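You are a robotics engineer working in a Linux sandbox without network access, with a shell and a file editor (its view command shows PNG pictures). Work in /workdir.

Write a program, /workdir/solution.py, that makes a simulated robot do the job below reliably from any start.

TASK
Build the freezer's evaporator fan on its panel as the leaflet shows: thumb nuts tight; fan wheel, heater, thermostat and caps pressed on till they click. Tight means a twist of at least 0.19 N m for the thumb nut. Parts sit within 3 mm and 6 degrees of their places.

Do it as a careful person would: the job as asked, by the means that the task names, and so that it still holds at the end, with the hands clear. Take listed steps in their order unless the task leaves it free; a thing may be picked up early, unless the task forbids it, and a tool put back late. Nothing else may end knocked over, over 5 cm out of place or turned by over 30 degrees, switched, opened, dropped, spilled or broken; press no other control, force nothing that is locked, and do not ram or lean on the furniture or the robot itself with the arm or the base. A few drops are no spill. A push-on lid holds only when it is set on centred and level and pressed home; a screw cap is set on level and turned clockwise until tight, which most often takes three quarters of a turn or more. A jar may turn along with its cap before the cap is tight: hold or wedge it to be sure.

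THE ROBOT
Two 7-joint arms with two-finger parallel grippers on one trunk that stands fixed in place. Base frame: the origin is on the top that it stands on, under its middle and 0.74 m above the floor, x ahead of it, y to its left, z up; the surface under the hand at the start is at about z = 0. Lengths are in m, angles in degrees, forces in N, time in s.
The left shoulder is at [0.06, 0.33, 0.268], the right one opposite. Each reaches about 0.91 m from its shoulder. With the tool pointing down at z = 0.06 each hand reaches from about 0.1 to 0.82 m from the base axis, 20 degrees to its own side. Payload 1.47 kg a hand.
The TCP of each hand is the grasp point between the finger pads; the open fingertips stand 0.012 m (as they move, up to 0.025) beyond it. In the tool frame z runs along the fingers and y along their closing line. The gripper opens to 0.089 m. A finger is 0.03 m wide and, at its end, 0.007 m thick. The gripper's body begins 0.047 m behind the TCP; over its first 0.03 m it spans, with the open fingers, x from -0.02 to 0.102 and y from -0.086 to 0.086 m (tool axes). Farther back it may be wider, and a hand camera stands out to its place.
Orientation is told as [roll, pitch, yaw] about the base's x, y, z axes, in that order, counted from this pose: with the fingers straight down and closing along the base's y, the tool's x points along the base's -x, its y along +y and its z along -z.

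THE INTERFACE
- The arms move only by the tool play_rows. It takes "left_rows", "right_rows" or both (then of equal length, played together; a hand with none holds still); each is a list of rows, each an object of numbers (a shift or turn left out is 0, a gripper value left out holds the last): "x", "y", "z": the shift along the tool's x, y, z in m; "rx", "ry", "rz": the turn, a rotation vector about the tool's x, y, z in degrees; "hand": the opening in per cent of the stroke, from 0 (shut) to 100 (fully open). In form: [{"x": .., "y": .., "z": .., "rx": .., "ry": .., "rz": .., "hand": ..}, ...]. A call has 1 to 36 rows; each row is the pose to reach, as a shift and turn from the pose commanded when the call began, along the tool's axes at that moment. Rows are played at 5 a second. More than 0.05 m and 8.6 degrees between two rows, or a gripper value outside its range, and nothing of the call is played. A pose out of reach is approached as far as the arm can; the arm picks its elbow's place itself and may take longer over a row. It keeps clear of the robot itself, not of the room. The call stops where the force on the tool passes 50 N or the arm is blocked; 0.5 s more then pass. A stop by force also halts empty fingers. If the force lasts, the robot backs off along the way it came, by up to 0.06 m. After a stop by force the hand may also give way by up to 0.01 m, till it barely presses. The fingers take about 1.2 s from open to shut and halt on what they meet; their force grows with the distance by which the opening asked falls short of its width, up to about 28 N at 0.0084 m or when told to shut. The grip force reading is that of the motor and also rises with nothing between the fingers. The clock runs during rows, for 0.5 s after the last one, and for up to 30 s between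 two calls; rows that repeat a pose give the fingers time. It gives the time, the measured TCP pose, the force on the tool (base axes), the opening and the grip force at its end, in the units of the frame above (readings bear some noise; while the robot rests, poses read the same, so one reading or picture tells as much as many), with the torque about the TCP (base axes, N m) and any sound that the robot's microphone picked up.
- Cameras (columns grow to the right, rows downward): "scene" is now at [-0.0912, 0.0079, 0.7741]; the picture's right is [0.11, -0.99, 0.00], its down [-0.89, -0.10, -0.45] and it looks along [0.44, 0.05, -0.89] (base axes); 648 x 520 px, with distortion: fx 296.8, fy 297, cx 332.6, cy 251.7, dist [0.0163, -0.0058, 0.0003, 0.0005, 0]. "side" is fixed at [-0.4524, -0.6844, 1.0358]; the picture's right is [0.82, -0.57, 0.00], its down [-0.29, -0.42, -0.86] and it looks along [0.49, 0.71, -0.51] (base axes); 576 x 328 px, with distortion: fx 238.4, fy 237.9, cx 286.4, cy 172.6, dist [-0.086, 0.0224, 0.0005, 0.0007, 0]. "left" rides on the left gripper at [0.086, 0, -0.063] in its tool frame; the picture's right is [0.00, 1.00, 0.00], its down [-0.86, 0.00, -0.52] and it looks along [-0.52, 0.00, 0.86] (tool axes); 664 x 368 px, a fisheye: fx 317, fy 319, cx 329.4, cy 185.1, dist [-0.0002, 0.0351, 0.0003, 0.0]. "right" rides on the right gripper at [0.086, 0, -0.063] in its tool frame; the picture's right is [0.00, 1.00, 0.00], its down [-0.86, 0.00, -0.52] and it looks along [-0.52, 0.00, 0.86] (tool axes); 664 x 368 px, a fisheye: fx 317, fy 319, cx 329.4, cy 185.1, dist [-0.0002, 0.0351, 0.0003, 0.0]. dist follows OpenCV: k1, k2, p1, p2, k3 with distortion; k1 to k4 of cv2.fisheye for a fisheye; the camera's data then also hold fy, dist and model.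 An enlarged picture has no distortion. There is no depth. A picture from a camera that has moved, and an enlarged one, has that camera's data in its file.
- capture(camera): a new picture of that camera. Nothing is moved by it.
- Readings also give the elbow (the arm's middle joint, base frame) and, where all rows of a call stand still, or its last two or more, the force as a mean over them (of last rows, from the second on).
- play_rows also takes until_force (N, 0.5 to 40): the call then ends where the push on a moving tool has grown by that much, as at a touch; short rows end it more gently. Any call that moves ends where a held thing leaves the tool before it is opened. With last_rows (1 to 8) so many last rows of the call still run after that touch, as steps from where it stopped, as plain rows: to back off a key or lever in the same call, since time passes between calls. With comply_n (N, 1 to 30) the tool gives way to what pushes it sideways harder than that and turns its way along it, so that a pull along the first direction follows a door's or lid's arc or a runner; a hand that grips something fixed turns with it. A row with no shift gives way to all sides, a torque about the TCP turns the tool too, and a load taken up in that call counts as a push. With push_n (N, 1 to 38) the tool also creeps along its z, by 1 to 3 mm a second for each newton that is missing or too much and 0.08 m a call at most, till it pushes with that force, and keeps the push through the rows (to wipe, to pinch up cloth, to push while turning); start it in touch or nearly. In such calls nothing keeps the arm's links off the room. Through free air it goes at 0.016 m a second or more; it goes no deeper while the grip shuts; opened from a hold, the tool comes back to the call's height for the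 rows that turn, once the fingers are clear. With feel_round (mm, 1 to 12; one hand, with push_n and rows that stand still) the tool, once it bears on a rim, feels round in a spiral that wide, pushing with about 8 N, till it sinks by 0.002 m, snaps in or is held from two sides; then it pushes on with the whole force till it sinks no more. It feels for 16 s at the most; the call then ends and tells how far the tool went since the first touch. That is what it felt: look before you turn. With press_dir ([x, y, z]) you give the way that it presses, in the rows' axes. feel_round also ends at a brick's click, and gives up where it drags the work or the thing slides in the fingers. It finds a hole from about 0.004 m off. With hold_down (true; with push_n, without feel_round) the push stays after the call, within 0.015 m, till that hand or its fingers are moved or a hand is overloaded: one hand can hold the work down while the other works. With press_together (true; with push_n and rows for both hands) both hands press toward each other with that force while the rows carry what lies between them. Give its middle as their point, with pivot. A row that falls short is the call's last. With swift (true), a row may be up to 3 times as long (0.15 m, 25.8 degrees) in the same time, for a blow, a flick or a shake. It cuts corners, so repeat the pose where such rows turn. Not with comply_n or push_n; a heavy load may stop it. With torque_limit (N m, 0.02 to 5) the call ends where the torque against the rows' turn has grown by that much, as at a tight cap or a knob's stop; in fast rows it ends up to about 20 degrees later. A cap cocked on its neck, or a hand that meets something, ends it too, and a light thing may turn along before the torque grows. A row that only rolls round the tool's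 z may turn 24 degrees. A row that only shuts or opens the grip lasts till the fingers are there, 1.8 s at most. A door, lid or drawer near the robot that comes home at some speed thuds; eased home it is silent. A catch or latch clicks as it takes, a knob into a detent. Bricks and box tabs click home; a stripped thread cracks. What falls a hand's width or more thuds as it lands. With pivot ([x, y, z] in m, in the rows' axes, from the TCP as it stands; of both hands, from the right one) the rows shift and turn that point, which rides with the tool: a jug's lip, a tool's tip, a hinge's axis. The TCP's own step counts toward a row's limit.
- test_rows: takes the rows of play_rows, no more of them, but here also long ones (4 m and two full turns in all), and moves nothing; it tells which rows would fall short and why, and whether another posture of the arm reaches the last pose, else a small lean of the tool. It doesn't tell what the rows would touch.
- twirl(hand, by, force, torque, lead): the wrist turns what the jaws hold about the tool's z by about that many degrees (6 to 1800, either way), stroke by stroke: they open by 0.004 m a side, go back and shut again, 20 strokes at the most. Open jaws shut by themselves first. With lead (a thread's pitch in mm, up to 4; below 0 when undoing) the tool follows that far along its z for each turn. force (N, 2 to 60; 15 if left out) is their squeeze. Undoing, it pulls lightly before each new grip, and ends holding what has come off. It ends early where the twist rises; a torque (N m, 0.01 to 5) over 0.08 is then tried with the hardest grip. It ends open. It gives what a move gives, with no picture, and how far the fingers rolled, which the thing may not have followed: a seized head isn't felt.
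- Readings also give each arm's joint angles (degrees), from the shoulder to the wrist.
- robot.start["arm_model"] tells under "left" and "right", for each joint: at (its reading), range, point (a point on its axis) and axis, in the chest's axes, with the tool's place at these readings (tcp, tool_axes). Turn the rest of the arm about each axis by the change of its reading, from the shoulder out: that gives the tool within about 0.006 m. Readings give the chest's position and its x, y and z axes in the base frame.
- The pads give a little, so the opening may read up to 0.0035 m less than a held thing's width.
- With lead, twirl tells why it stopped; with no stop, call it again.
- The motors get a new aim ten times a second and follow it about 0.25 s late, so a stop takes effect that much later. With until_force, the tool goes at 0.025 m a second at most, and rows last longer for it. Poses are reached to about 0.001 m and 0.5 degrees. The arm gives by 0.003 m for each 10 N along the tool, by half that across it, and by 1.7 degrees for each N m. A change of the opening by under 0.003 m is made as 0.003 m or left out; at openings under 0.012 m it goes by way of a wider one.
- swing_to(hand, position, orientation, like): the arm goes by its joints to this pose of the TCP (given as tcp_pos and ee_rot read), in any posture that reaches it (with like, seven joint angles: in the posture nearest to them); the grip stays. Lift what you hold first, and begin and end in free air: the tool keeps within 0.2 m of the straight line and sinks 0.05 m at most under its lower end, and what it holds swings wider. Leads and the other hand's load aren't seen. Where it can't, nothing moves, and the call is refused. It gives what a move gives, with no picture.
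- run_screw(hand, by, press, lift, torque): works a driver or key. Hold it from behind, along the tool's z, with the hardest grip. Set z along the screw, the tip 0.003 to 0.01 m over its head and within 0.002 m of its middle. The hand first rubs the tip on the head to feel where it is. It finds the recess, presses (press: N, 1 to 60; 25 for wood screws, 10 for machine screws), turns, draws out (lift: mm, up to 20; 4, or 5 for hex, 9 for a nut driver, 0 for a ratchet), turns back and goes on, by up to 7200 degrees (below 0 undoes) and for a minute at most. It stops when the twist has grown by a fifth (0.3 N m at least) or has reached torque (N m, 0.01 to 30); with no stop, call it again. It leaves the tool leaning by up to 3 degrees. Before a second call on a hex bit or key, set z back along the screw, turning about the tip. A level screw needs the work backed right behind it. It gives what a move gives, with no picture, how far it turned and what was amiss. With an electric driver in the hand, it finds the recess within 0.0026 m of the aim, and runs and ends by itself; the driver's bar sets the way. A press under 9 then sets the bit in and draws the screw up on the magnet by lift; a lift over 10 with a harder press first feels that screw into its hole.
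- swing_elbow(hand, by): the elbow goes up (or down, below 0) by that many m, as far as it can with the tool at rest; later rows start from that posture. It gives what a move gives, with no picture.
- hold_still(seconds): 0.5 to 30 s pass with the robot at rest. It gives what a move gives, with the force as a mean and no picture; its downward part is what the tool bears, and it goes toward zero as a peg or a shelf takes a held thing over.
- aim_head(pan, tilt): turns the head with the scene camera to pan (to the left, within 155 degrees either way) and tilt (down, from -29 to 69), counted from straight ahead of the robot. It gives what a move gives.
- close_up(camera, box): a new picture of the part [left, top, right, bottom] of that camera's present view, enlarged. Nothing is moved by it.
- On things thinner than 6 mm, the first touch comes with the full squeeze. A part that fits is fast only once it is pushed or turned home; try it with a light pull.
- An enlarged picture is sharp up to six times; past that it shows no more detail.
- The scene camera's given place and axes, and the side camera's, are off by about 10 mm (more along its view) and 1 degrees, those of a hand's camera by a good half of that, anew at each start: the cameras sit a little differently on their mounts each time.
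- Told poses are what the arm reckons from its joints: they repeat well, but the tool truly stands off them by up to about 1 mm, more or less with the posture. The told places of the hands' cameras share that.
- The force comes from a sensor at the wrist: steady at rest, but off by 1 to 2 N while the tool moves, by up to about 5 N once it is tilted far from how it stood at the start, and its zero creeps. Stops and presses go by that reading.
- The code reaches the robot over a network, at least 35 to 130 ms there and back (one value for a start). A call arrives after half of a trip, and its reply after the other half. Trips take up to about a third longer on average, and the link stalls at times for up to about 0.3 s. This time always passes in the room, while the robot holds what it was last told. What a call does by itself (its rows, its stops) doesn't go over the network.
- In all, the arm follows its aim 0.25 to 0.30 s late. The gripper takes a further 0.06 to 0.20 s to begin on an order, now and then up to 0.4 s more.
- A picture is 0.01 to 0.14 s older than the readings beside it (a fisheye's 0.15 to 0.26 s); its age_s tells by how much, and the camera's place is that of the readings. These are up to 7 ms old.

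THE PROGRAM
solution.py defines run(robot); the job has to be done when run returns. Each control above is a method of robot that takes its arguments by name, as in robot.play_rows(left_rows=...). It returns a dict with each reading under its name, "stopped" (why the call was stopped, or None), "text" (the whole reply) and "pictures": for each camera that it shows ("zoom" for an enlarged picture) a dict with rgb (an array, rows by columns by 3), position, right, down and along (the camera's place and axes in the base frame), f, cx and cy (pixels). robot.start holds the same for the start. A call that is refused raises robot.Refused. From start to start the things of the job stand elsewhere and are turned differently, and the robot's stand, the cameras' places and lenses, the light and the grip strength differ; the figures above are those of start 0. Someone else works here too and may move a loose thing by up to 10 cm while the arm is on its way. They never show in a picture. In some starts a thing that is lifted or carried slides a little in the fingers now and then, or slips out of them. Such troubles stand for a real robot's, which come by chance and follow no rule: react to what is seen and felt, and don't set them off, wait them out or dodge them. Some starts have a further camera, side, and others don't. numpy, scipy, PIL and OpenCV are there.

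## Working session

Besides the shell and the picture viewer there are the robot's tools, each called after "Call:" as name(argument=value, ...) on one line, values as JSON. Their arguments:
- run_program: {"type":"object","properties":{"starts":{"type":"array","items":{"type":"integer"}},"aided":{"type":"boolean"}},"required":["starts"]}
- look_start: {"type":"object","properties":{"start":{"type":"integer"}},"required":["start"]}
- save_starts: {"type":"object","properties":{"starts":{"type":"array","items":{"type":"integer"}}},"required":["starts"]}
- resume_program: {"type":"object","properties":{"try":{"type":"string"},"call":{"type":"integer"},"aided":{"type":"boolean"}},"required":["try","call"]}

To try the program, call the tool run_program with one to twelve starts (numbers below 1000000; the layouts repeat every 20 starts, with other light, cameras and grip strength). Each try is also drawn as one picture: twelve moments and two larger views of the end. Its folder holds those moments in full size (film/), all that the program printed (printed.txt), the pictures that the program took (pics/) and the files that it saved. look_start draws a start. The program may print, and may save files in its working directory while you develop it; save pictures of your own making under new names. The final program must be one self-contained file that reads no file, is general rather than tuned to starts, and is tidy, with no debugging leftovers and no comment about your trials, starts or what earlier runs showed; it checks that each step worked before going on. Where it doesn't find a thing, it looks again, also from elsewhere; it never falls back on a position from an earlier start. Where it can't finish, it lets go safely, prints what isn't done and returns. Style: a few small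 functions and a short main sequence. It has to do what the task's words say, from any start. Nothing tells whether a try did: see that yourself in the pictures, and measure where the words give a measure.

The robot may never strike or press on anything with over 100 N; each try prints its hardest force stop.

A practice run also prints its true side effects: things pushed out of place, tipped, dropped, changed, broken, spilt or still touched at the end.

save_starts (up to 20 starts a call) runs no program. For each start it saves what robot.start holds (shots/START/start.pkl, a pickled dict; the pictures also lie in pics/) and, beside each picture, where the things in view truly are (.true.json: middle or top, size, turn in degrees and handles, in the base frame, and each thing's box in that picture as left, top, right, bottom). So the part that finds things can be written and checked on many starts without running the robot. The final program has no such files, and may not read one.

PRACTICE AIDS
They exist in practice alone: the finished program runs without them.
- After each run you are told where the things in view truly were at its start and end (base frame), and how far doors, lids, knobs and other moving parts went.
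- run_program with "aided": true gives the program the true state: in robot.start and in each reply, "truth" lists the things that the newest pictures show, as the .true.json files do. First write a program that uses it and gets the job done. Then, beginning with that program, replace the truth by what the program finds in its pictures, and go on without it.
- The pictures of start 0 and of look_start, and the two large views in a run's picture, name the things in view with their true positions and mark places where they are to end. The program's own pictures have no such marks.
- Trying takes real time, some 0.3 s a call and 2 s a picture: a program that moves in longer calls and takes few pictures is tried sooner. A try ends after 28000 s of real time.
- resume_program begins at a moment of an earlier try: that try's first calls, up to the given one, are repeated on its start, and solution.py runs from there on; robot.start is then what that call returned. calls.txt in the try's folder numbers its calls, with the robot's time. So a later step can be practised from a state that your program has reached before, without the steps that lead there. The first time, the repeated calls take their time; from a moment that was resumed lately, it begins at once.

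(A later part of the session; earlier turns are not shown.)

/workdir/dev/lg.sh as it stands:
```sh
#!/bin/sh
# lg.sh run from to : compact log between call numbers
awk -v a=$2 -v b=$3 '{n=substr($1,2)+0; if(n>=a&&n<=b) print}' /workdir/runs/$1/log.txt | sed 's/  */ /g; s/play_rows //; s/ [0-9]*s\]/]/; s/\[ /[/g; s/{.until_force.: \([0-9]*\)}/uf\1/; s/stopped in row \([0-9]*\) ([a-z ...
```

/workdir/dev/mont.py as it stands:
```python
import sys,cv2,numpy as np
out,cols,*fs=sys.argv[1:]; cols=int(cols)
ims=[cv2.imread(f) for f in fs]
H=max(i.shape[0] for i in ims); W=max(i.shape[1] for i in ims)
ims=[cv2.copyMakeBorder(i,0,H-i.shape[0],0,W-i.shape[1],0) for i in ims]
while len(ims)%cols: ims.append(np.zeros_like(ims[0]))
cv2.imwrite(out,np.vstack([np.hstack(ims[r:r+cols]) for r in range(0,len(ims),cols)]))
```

Call:
run_program(starts=[18,19,22,27])

```text
start 18: the program ran to its end; ended at 1517 s after 785 calls; force stops 0; side effects: none; picture: runs/030_start18/film.png
truly, at the start (base frame, m): fan panel middle [0.238, 0.031, 0.073], turned 152.0 degrees; motor bush middle [0.351, 0.425, 0.011], turned -96.0 degrees; motor bush middle [0.345, 0.367, 0.011], turned -96.0 degrees; fan motor middle [0.371, 0.279, 0.053], turned -96.0 degrees; long spacer middle [0.411, 0.421, 0.032], turned -96.0 degrees; long spacer middle [0.406, 0.366, 0.032], turned -96.0 degrees; motor strap middle [0.23, 0.318, 0.009], turned -96.0 degrees; fan guard middle [0.426, -0.24, 0.012], turned -90.0 degrees; red grommet middle [0.306, -0.313, 0.01], turned -134.0 degrees; red grommet middle [0.234, -0.318, 0.01], turned -23.0 degrees; red grommet middle [0.271, -0.298, 0.01], turned -90.0 degrees; red grommet middle [0.335, -0.35, 0.01], turned -128.0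 degrees; thumb nut middle [0.293, 0.427, 0.011], turned -96.0 degrees; thumb nut middle [0.237, 0.433, 0.011], turned -96.0 degrees; evaporator fan wheel middle [0.27, -0.214, 0.019], turned -90.0 degrees; push cap middle [0.288, 0.342, 0.014], turned -96.0 degrees
truly, at the end (base frame, m): fan panel middle [0.238, 0.031, 0.073], turned 152.0 degrees; motor bush middle [0.287, 0.005, 0.061], turned 126.0 degrees; motor bush middle [0.287, 0.005, 0.019], turned -144.0 degrees; fan motor middle [0.28, -0.007, 0.063], turned 152.0 degrees; long spacer middle [0.245, 0.026, 0.04], turned 146.0 degrees; long spacer middle [0.327, -0.017, 0.04], turned -124.0 degrees; motor strap middle [0.287, 0.004, 0.073], turned 152.0 degrees; fan guard middle [0.286, 0.005, 0.136], turned -28.0 degrees; red grommet middle [0.313, -0.082, 0.122], turned -145.0 degrees; red grommet middle [0.2, -0.022, 0.122], turned 121.0 degrees; red grommet middle [0.26, 0.091, 0.122], turned 167.0 degrees; red grommet middle [0.373, 0.032, 0.122], turned -87.0 degrees; thumb nut middle [0.327, -0.017, 0.084], turned 126.0 degrees; thumb nut middle [0.246, 0.026, 0.084], turned -82.0 degrees; evaporator fan wheel middle [0.287, 0.005, 0.108], turned -118.0 degrees; push cap middle [0.313, -0.082, 0.142], turned 95.0 degrees
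[277] thumb nut: the part is not where it was
[784] The fan is built.

start 19: the program ran to its end; ended at 1383 s after 757 calls; force stops 0; side effects: none; picture: runs/030_start19/film.png
truly, at the start (base frame, m): fan panel middle [0.276, 0.163, 0.073], turned 169.0 degrees; motor bush middle [0.332, 0.557, 0.011], turned -85.0 degrees; motor bush middle [0.337, 0.5, 0.011], turned -85.0 degrees; fan motor middle [0.378, 0.418, 0.053], turned -85.0 degrees; long spacer middle [0.392, 0.564, 0.032], turned -85.0 degrees; long spacer middle [0.397, 0.51, 0.032], turned -85.0 degrees; motor strap middle [0.233, 0.43, 0.009], turned -85.0 degrees; fan guard middle [0.426, -0.14, 0.012], turned -90.0 degrees; red grommet middle [0.314, -0.232, 0.01], turned -27.0 degrees; red grommet middle [0.307, -0.272, 0.01], turned -16.0 degrees; red grommet middle [0.241, -0.197, 0.01], turned -5.0 degrees; red grommet middle [0.372, -0.029, 0.006], turned 93.0 degrees; thumb nut middle [0.275, 0.549, 0.011], turned -85.0 degrees; thumb nut middle [0.219, 0.545, 0.011], turned -85.0 degrees; evaporator fan wheel middle [0.27, -0.114, 0.019], turned -90.0 degrees; push cap middle [0.285, 0.465, 0.014], turned -85.0 degrees
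truly, at the end (base frame, m): fan panel middle [0.276, 0.163, 0.073], turned 169.0 degrees; motor bush middle [0.33, 0.152, 0.061], turned 157.0 degrees; motor bush middle [0.33, 0.152, 0.019], turned -137.0 degrees; fan motor middle [0.328, 0.138, 0.063], turned 169.0 degrees; long spacer middle [0.285, 0.162, 0.04], turned 166.0 degrees; long spacer middle [0.375, 0.143, 0.04], turned -117.0 degrees; motor strap middle [0.33, 0.152, 0.073], turned 169.0 degrees; fan guard middle [0.33, 0.152, 0.136], turned -101.0 degrees; red grommet middle [0.406, 0.202, 0.122], turned 86.0 degrees; red grommet middle [0.38, 0.077, 0.122], turned -120.0 degrees; red grommet middle [0.279, 0.228, 0.122], turned 42.0 degrees; red grommet middle [0.255, 0.102, 0.122], turned -29.0 degrees; thumb nut middle [0.375, 0.143, 0.084], turned 116.0 degrees; thumb nut middle [0.285, 0.161, 0.084], turned 135.0 degrees; evaporator fan wheel middle [0.33, 0.152, 0.108], turned -11.0 degrees; push cap middle [0.38, 0.077, 0.142], turned 145.0 degrees
[756] The fan is built.

start 22: the program ran to its end; ended at 1389 s after 756 calls; force stops 0; side effects: none; picture: runs/030_start22/film.png
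truly, at the start (base frame, m): fan panel middle [0.232, 0.028, 0.073], turned -170.0 degrees; motor bush middle [0.363, 0.401, 0.011], turned -101.0 degrees; motor bush middle [0.352, 0.344, 0.011], turned -101.0 degrees; fan motor middle [0.37, 0.255, 0.053], turned -101.0 degrees; long spacer middle [0.423, 0.392, 0.032], turned -101.0 degrees; long spacer middle [0.412, 0.338, 0.032], turned -101.0 degrees; motor strap middle [0.233, 0.306, 0.009], turned -101.0 degrees; fan guard middle [0.426, -0.24, 0.012], turned -90.0 degrees; red grommet middle [0.294, -0.334, 0.01], turned -153.0 degrees; red grommet middle [0.319, -0.397, 0.01], turned -119.0 degrees; red grommet middle [0.374, -0.338, 0.01], turned -23.0 degrees; red grommet middle [0.279, -0.389, 0.01], turned -7.0 degrees; thumb nut middle [0.306, 0.409, 0.011], turned -101.0 degrees; thumb nut middle [0.251, 0.42, 0.011], turned -101.0 degrees; evaporator fan wheel middle [0.27, -0.214, 0.019], turned -90.0 degrees; push cap middle [0.293, 0.325, 0.014], turned -101.0 degrees
truly, at the end (base frame, m): fan panel middle [0.232, 0.028, 0.073], turned -170.0 degrees; motor bush middle [0.287, 0.039, 0.061], turned 170.0 degrees; motor bush middle [0.286, 0.039, 0.019], turned -111.0 degrees; fan motor middle [0.289, 0.025, 0.063], turned -170.0 degrees; long spacer middle [0.241, 0.03, 0.04], turned -171.0 degrees; long spacer middle [0.331, 0.046, 0.04], turned 141.0 degrees; motor strap middle [0.287, 0.039, 0.073], turned -170.0 degrees; fan guard middle [0.286, 0.039, 0.136], turned -80.0 degrees; red grommet middle [0.235, -0.036, 0.122], turned -42.0 degrees; thumb nut middle [0.331, 0.046, 0.084], turned 133.0 degrees; thumb nut middle [0.241, 0.03, 0.084], turned 72.0 degrees; evaporator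 fan wheel middle [0.286, 0.039, 0.108], turned -79.0 degrees; push cap middle [0.361, -0.013, 0.142], turned -171.0 degrees; push cap middle [0.212, 0.09, 0.142], turned -79.0 degrees; push cap middle [0.235, -0.036, 0.142], turned 80.0 degrees; push cap middle [0.338, 0.113, 0.142], turned 132.0 degrees
[223] thumb nut: the part is not where it was
[282] thumb nut: things no longer lie as they did
[755] The fan is built.

start 27: the program ran to its end; ended at 838 s after 334 calls; force stops 2, the hardest at 50 N; side effects: none; picture: runs/030_start27/film.png
truly, at the start (base frame, m): fan panel middle [0.337, 0.034, 0.073], turned -169.0 degrees; motor bush middle [0.322, 0.446, 0.011], turned -83.0 degrees; motor bush middle [0.329, 0.388, 0.011], turned -83.0 degrees; fan motor middle [0.373, 0.308, 0.053], turned -83.0 degrees; long spacer middle [0.381, 0.455, 0.032], turned -83.0 degrees; long spacer middle [0.388, 0.4, 0.032], turned -83.0 degrees; motor strap middle [0.227, 0.315, 0.009], turned -83.0 degrees; fan guard middle [0.426, -0.24, 0.012], turned -90.0 degrees; red grommet middle [0.402, -0.336, 0.01], turned -91.0 degrees; red grommet middle [0.407, -0.139, 0.006], turned 94.0 degrees; red grommet middle [0.278, -0.397, 0.01], turned 128.0 degrees; red grommet middle [0.261, -0.305, 0.01], turned 8.0 degrees; thumb nut middle [0.265, 0.435, 0.011], turned -83.0 degrees; thumb nut middle [0.209, 0.429, 0.011], turned -83.0 degrees; evaporator fan wheel middle [0.27, -0.214, 0.019], turned -90.0 degrees; push cap middle [0.278, 0.351, 0.014], turned -83.0 degrees
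truly, at the end (base frame, m): fan panel middle [0.337, 0.034, 0.073], turned -169.0 degrees; motor bush middle [0.322, 0.446, 0.011], turned -83.0 degrees; motor bush middle [0.329, 0.388, 0.011], turned -83.0 degrees; fan motor middle [0.373, 0.308, 0.053], turned -83.0 degrees; long spacer middle [0.347, 0.036, 0.04], turned -163.0 degrees; long spacer middle [0.437, 0.053, 0.04], turned -172.0 degrees; motor strap middle [0.227, 0.315, 0.009], turned -83.0 degrees; fan guard middle [0.426, -0.24, 0.012], turned -90.0 degrees; red grommet middle [0.402, -0.336, 0.01], turned -91.0 degrees; red grommet middle [0.407, -0.139, 0.006], turned 94.0 degrees; red grommet middle [0.278, -0.397, 0.01], turned 128.0 degrees; red grommet middle [0.261, -0.305, 0.01], turned 8.0 degrees; thumb nut middle [0.265, 0.435, 0.011], turned -83.0 degrees; thumb nut middle [0.209, 0.429, 0.011], turned -83.0 degrees; evaporator fan wheel middle [0.27, -0.214, 0.019], turned -90.0 degrees; push cap middle [0.278, 0.351, 0.014], turned -83.0 degrees
[83] spacer: the part sits askew
[90] spacer: the part is not where it was
[95] spacer: things no longer lie as they did
[122] spacer: things no longer lie as they did
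[139] spacer: things no longer lie as they did
[171] spacer: the fingers did not get to the part
[200] spacer: things no longer lie as they did
[227] spacer: things no longer lie as they did
[244] spacer: things no longer lie as they did
[272] spacer: things no longer lie as they did
[304] spacer: the fingers did not get to the part
[332] spacer: things no longer lie as they did
[333] Stopped: the spacer could not be put on. Not put on: spacer, bush, motor, bush, strap, thumb nut, thumb nut, fan wheel, thermostat, heater, grommet, grommet, grommet, grommet, guard, cap, cap, cap, cap
```

```bash
cd /workdir; sh dev/lg.sh 030_start27 55 175 200
```

```text
[55] swing_to [382.7 454.3 244.7] [0.2, -0.1, -165.1] F [0.1, -0.2, 0.5] gap 20.0 [-21 -25 0 138 0 67 -6]
[58] [381.6 454.6 244.5] [0.2, -0.1, -165.1] F [0.0, -0.3, 0.3] gap 22.8 
[59] [381. 454.9 100.9] [0.2, -0.2, -165.1] F [0.0, -0.5, 0.4] gap 22.8 
[60] fit spacer 0.95/239 [381.91 454.69 4.77 -0.05 0.03 -0. ] d [0.32 -0.21 0.81 -0.05 0.02 0. ]
[61] uf6 [381.5 454.6 61.9] [0.2, -0.1, -165.1] F [0.1, -0.4, 0.2] gap 22.8 
[62] [381.5 454.6 62. ] [0.2, -0.1, -165.1] F [0.2, -0.5, 0.6] gap 14.0 
[63] fit spacer 0.82/151 [381.62 454.35 4.42 0.06 -0.11 0. ] d [-0.29 -0.33 -0.35 0.1 -0.13 0. ]
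[64] uf9 [382.1 454.8 81.6] [0.2, -0.1, -165.1] F [-0.1, -0.2, 0.1] gap 14.0 
[65] [381.4 454.4 245.1] [0.2, -0.1, -165.1] F [0.2, -0.4, 0.2] gap 14.0 
[66] swing_to [345.9 36.3 244.9] [0.1, -0.3, 115.0] F [0.1, -0.2, -0.2] gap 14.0 [44 -12 2 127 0 66 -20]
[68] fit spacer 0.88/159 [345.82 36.5 187.19 0.26 -0.14 -79.9 ] d [0.13 0.14 -0.14 -0.03 -0.18 -0. ]
[69] fit P 0.81/780 [391.49 43.18 0.07 0.11 0.07 -169.86] d [0.01 -0.28 0.16 -0.13 0.01 0.03]
[70] [346.6 35.1 173.9] [0.1, -0.3, 115.1] F [0.0, -0.6, -0.2] gap 14.0 
[71] fit spacer 0.91/160 [346.44 35.2 116.26 0.17 -0.06 -79.8 ] d [-0.07 -0.1 0.07 -0.01 0.11 0. ]
[72] fit P 0.83/804 [391.69 43.92 -0.35 0.08 0.05 -169.76] d [0.2 0.74 -0.42 -0.01 0.02 0.1 ]
[73] uf6 [346.7 36.1 150.4] [0.1, -0.3, 115.1] F [0.1, -0.5, 0.0] gap 14.0 
[74] fit spacer 0.93/160 [346.54 36.26 92.72 0.19 -0.06 -79.8 ] d [-0. 0.06 -0.04 0.01 -0.01 -0. ]
[75] fit P 0.83/830 [391.55 44. -0.17 0.07 0.05 -169.76] d [-0.13 0.08 0.18 0. 0.01 -0.01]
[76] uf6 [346.7 35.8 147.3] [0.1, -0.3, 115.1] F [0.3, -0.5, 0.1] gap 14.0 
[77] uf6 [346.7 35.7 141.8] [0.1, -0.3, 115.1] F [0.0, -0.4, 0.1] gap 14.0 
[78] uf6 [346.6 36.2 72.1] [0.2, -0.3, 115.1] F [0.2, -0.6, 0.2] gap 14.0 
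[79] uf6 [346.9 35.7 69.9] [0.2, -0.3, 115.1] F [-1.2, 0.7, 5.0] gap 14.0 
[79] HEIGHT spacer 0.43
[80] [346.8 35.7 69.9] [0.1, -0.3, 115.1] F [-0.2, -0.4, 0.4] gap 19.6 
[81] [346.2 36.1 93. ] [0.1, -0.3, 115.1] F [-0.1, -0.5, 0.2] gap 19.6 
[82] fit P 0.82/762 [391.19 43.61 0.02 0.04 0.07 -169.76] d [-0.37 -0.4 0.2 0.01 0.02 0.01]
[83] fit spacer 0.98/165 [345.76 37.96 10.86 0.67 0.75 -79.75] d [-0.15 2.54 -1.13 0.87 0.15 0. ]
[83] SEATED spacer [-2.53 0.3 -1.14 0.01 0.88 -0. ] tool [-2.36 -0.94 1.15]
[83] PRINT spacer: the part sits askew
[84] [346. 35.4 245.5] [0.1, -0.2, 115.1] F [-0.4, -0.2, 0.2] gap 19.6 
[85] swing_to [346. 36.7 245.3] [-0.1, -0.9, 115.1] F [-0.1, -0.6, 0.2] gap 19.6 [42 -11 4 126 0 66 -19]
[88] [346. 36.6 245.2] [-0.1, -1.0, 115.1] F [-0.1, -0.7, 0.3] gap 22.8 
[89] [346.8 36.8 107.9] [0.0, -1.0, 115.1] F [0.2, -0.3, 0.2] gap 22.8 
[90] fit spacer 0.97/169 [345.59 38.49 10.11 0.58 0.82 -79.76] d [-1.07 1.39 -0.54 -0.02 0.1 0. ]
[90] PRINT spacer: the part is not where it was
[91] [346.8 36.5 245.3] [-0.1, -0.9, 115.1] F [0.0, -0.5, 0.1] gap 22.8 
[92] SEEN spacer lean -30 period 180 0.69@[344. 118. 11.]
[93] swing_to [344.8 117.9 245. ] [0.0, 0.0, -79.3] F [-0.3, -0.5, 0.2] gap 22.8 [33 -23 4 136 2 66 136]
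[95] PRINT spacer: things no longer lie as they did
[97] swing_to [330.2 330.4 245.1] [-0.1, 0.1, 90.1] F [0.1, -0.5, 0.0] gap 22.8 [1 -42 -1 149 -1 72 -89]
[99] swing_to [330.2 460.3 245.1] [-0.1, 0.2, 90.1] F [0.0, -0.6, 0.4] gap 22.8 [-24 -35 -2 145 -1 70 -115]
[101] swing_to [329.8 199.1 245. ] [-0.2, -0.1, 90.1] F [-0.1, -0.5, 0.4] gap 22.8 [26 -35 0 145 0 70 -64]
[103] swing_to [419.6 330.3 245.4] [0.2, 0.0, 179.9] F [-0.1, -0.5, 0.3] gap 22.8 [0 -22 0 136 0 66 0]
[105] swing_to [299.3 420. 244.6] [0.1, 0.1, -90.0] F [0.2, -0.7, 0.4] gap 22.8 [-21 -45 0 151 0 74 69]
[107] swing_to [239.7 519.9 300.1] [0.1, 0.2, 179.8] F [-0.5, -0.9, 0.5] gap 22.8 [-48 -44 1 141 1 82 -48]
[108] swing_to [329.8 -229.3 244.4] [0.0, -0.2, -89.9] F [0.1, 0.1, -0.1] gap 88.8 [21 -37 0 147 0 71 -69]
[110] swing_to [329.9 -109.8 244.9] [0.0, -0.2, -90.0] F [0.1, 0.0, -0.1] gap 88.8 [39 -24 1 138 0 67 -51]
[112] swing_to [329.3 -359.9 244.9] [0.0, 0.1, -90.0] F [0.2, 0.1, -0.1] gap 88.8 [-5 -42 -1 149 -1 72 -96]
[114] swing_to [420. -260.2 245. ] [-0.1, 0.0, -180.0] F [-0.2, 0.1, -0.1] gap 88.8 [10 -20 0 135 0 66 11]
[115] SEEN grommet lean 0 period 0 0.68@[410. -140. 4.]
[116] swing_to [299.9 -330.1 245. ] [-0.1, 0.1, 89.9] F [0.2, 0.0, 0.1] gap 88.8 [-2 -49 1 153 1 76 89]
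[118] swing_to [330.1 59.1 244.8] [0.0, 0.2, 90.1] F [0.2, -0.1, 0.1] gap 88.8 [52 0 4 114 0 66 145]
[119] SEEN spacer lean -30 period 180 0.69@[349. 120. 11.] 0.65@[530. 37. 4.] 0.75@[334. 117. 11.]
[120] swing_to [332.2 126.6 245. ] [0.1, -0.1, -79.9] F [0.1, -0.1, -0.1] gap 88.8 [57 11 2 100 -1 68 -40]
[122] PRINT spacer: things no longer lie as they did
[124] swing_to [330.6 -229.4 245.2] [0.1, -0.1, -89.9] F [0.1, 0.0, 0.0] gap 88.8 [21 -38 0 147 0 70 -69]
[125] SEEN grommet lean 0 period 0 0.98@[407. -140. 3.]
[126] swing_to [330.1 -110.3 245.2] [0.1, -0.1, -89.9] F [0.2, 0.1, -0.1] gap 88.8 [38 -24 1 138 0 67 -51]
[128] swing_to [329.6 -360.5 244.4] [0.1, 0.1, -89.9] F [0.1, -0.2, -0.2] gap 88.8 [-5 -42 -1 149 -1 72 -96]
[130] swing_to [420. -259.9 245. ] [0.0, -0.1, -180.0] F [0.2, 0.1, -0.2] gap 88.8 [10 -20 1 134 0 66 11]
[131] SEEN grommet lean 0 period 0 0.76@[410. -140. 4.]
[132] swing_to [300. -330. 244.6] [-0.1, -0.2, 89.8] F [-0.2, 0.1, -0.1] gap 88.8 [-2 -49 1 153 1 76 89]
[134] swing_to [330.7 59.5 244.8] [-0.1, -0.1, 89.9] F [0.1, 0.0, 0.1] gap 88.8 [52 0 3 114 0 66 145]
[135] SEEN spacer lean -30 period 180 0.76@[349. 119. 12.] 0.72@[334. 117. 11.]
[136] swing_to [240.4 -520.3 300. ] [0.1, 0.1, -180.0] F [0.1, -0.1, -0.1] gap 88.8 [-48 -44 1 141 1 82 -47]
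[137] swing_to [349.9 114.3 244.6] [0.0, 0.1, -80.2] F [-0.2, -0.5, 0.5] gap 22.8 [34 -22 2 135 1 66 136]
[139] PRINT spacer: things no longer lie as they did
[141] swing_to [329.7 329.9 245.4] [-0.1, 0.2, 90.3] F [-0.1, -0.5, 0.3] gap 22.8 [2 -42 -1 149 -1 72 -89]
[142] SEEN thumb nut lean 0 period 30 0.94@[267. 436. 4.]
[143] swing_to [330.4 460.4 244.9] [0.0, 0.2, 89.9] F [-0.5, -0.8, 0.6] gap 22.8 [-24 -35 -2 145 -1 70 -115]
[145] swing_to [329.8 199.9 244.8] [0.0, -0.1, 89.8] F [-0.4, -0.5, 0.2] gap 22.8 [26 -35 0 145 0 70 -64]
[147] swing_to [420.1 329.9 244.6] [0.0, 0.0, -179.8] F [-0.4, -0.8, 0.6] gap 22.8 [0 -22 0 136 0 66 0]
[149] swing_to [299.6 420.4 245.5] [0.2, 0.1, -90.2] F [-0.2, -0.8, 0.4] gap 22.8 [-21 -45 0 151 0 74 69]
[151] swing_to [240.3 520.3 299.8] [0.0, -0.1, 179.9] F [-0.1, -0.5, 0.4] gap 22.8 [-48 -44 1 141 1 82 -47]
[152] swing_to [329.5 -230. 244.8] [0.0, 0.1, -90.1] F [-0.1, -0.1, -0.2] gap 88.8 [21 -38 0 147 0 71 -69]
[153] SEEN grommet lean 0 period 0 0.98@[407. -140. 3.]
[154] swing_to [329.8 -109.5 244.7] [0.0, 0.0, -90.1] F [-0.1, 0.0, -0.2] gap 88.8 [38 -24 1 138 0 66 -51]
[156] swing_to [329.7 -360.2 245. ] [0.0, 0.2, -90.2] F [0.1, -0.1, -0.4] gap 88.8 [-5 -41 -1 149 -1 72 -96]
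[158] swing_to [419.9 -260.4 244.6] [-0.2, 0.1, 180.0] F [0.0, -0.1, -0.2] gap 88.8 [10 -21 0 135 0 66 11]
[159] SEEN grommet lean 0 period 0 0.80@[409. -140. 4.]
[160] swing_to [300.2 -330. 244.3] [0.1, 0.1, 90.0] F [0.1, 0.1, -0.3] gap 88.8 [-2 -49 1 153 1 76 89]
[162] swing_to [330.8 59.9 244.7] [0.2, 0.1, 90.0] F [-0.1, 0.1, 0.0] gap 88.8 [50 0 5 114 0 66 145]
[163] SEEN spacer lean -30 period 180 0.76@[349. 119. 12.] 0.71@[334. 117. 11.]
[164] swing_to [240.2 -520.4 300.2] [0.0, 0.1, -180.0] F [0.0, 0.0, -0.2] gap 88.8 [-48 -44 1 141 1 82 -47]
[165] swing_to [347. 128.9 245.4] [-0.1, 0.2, 100.2] F [-0.2, -0.6, 0.8] gap 22.8 [34 -24 1 138 0 66 -45]
[168] [347.2 129.4 245.4] [-0.1, 0.2, 100.3] F [-0.1, -0.7, 0.9] gap 65.1 
[169] [346.9 129.9 97.9] [0.8, 0.1, 99.2] F [-1.5, 0.5, 2.5] gap 65.1 stops so far: 1, the hardest at 50 N r6 the force on the tool passed its limit at 50 N (the readings are from after the stop)
[170] fit spacer~ 0.58/206 [348.76 118.71 13.5 0. -0. 10.3 ] d [0.61 -1.81 1.63 0. -0. 1.21]
[171] uf6 [347.3 129.9 98. ] [0.7, 0.0, 99.3] F [-0.5, 0.1, 1.7] gap 65.1 stops so far: 1, the hardest at 50 N r2 TOUCH
[171] PRINT spacer: the fingers did not get to the part
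[172] [345.9 129.9 244.7] [0.6, 0.0, 99.3] F [-0.3, -0.6, 0.7] gap 65.1 stops so far: 1, the hardest at 50 N
[174] swing_to [329.6 330.4 245.1] [-0.1, 0.0, 90.0] F [-0.1, -0.7, 0.9] gap 65.1 [1 -42 -1 149 -1 72 -89] stops so far: 1, the hardest at 50 N
[175] SEEN thumb nut lean 0 period 30 0.96@[267. 436. 4.]
```

```bash
cd /workdir; sh dev/lg.sh 030_start18 270 284 170; echo; sh dev/lg.sh 030_start22 217 228 170;  sh dev/lg.sh 030_start22 278 287 170; python3 dev/mont.py viz/a.png 3 runs/030_start27/v0083.jpg runs/030_start27/v0090.jpg runs/030_start27/v0135.jpg runs/030_start18/v0277.jpg runs/030_start22/v0223.jpg runs/030_start22/v0282.jpg
```

```text
[270] swing_to [431.1 349.1 510.5] [104.2, -53.6, -107.3] F [-0.2, -0.1, 0.2] gap 36.0 [-2 -60 1 151 143 11 3]
[271] swing_to [350.7 394.6 359.4] [36.0, -54.6, -30.6] F [-0.1, 0.3, 0.2] gap 36.0 [2 -60 0 150 157 -30 4]
[272] swing_to [236.4 433.4 244.8] [0.1, -0.2, -5.3] F [0.2, -0.5, 0.4] gap 36.0 [24 -32 -35 138 161 -70 -6]
[275] [236.3 433.3 244.7] [0.1, -0.1, -5.3] F [0.1, -0.5, 0.1] gap 36.0 
[276] [236.9 433.1 70.9] [0.2, 0.0, -5.8] F [0.1, -0.5, 0.3] gap 36.0 
[277] fit thumb nut 0.06/279 [237.27 433.2 3.33 0. -0. 31.79] d [0.08 0.28 -0.16 0. -0. 7.59]
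[277] PRINT thumb nut: the part is not where it was
[278] [237.4 432.8 245.4] [0.1, 0.0, -5.8] F [0.0, -0.1, 0.4] gap 36.0 
[279] SEEN thumb nut lean 0 period 30 0.96@[274. 441. 4.]
[279] SEEN thumb nut lean -20 period 30 0.90@[276. 441. 4.]
[280] swing_to [274. 435.2 244.7] [-0.2, -0.1, -92.3] F [0.0, -0.2, 0.4] gap 36.0 [40 -28 -47 132 158 -70 -88]
[283] [274.1 435.3 244.7] [-0.2, -0.1, -92.2] F [-0.1, -0.4, 0.3] gap 36.0 
[284] [273.5 435.8 71.6] [-0.2, -0.2, -94.4] F [-0.3, -0.6, 0.2] gap 36.0 

[217] [286. 38. 245.] [0.3, 0.0, -169.8] F [0.1, -0.2, -0.3] gap 29.6 
[217] ===== 6 thumb nut
[218] swing_to [305.3 409.6 245.1] [0.3, -0.1, -97.1] F [0.1, -0.3, 0.1] gap 29.6 [-18 -45 0 151 0 74 65]
[221] [305.6 409.4 245.1] [0.2, -0.1, -97.2] F [-0.1, -0.5, 0.1] gap 34.4 
[222] [305.3 409.4 71.6] [-0.1, -0.2, -70.9] F [0.0, -0.2, 0.2] gap 34.4 
[223] fit thumb nut 0.05/277 [306.27 409.94 3.39 -0. 0.01 67.42] d [0.29 0.25 -0.08 0. 0. 18.42]
[223] PRINT thumb nut: the part is not where it was
[224] [306.1 409.5 244.6] [0.1, -0.2, -70.9] F [0.0, -0.3, -0.1] gap 34.4 
[225] SEEN thumb nut lean 0 period 30 0.83@[251. 420. 4.] 0.87@[342. 361. 4.]
[225] SEEN thumb nut lean -20 period 30 0.76@[251. 419. 4.] 0.76@[343. 359. 4.]
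[226] swing_to [341.5 360. 245. ] [-0.2, -0.1, -172.2] F [0.2, -0.1, 0.1] gap 34.4 [-6 -38 0 148 0 71 2]
[278] swing_to [431.5 348.6 510.8] [104.0, -53.7, -107.0] F [0.1, -0.8, -0.4] gap 36.0 [-2 -60 1 150 144 11 2]
[279] swing_to [350.8 395. 359.1] [36.3, -54.5, -30.9] F [0.3, -0.8, 0.2] gap 36.0 [2 -60 0 150 157 -30 4]
[280] swing_to [251.5 419.4 245.3] [0.0, 0.0, -6.8] F [0.1, -0.4, 0.2] gap 36.0 [31 -30 -37 136 161 -70 -2]
[282] PRINT thumb nut: things no longer lie as they did
[283] swing_to [251.4 420.8 245.2] [0.0, 0.0, -11.9] F [0.2, -0.4, 0.1] gap 36.0 [32 -31 -38 136 160 -70 -6]
[286] [251.1 420.8 245.1] [0.0, 0.0, -11.8] F [0.0, -0.4, 0.1] gap 36.0 
[287] [250.8 420.7 70.8] [0.0, 0.2, -10.3] F [0.1, -0.1, -0.4] gap 36.0 
```

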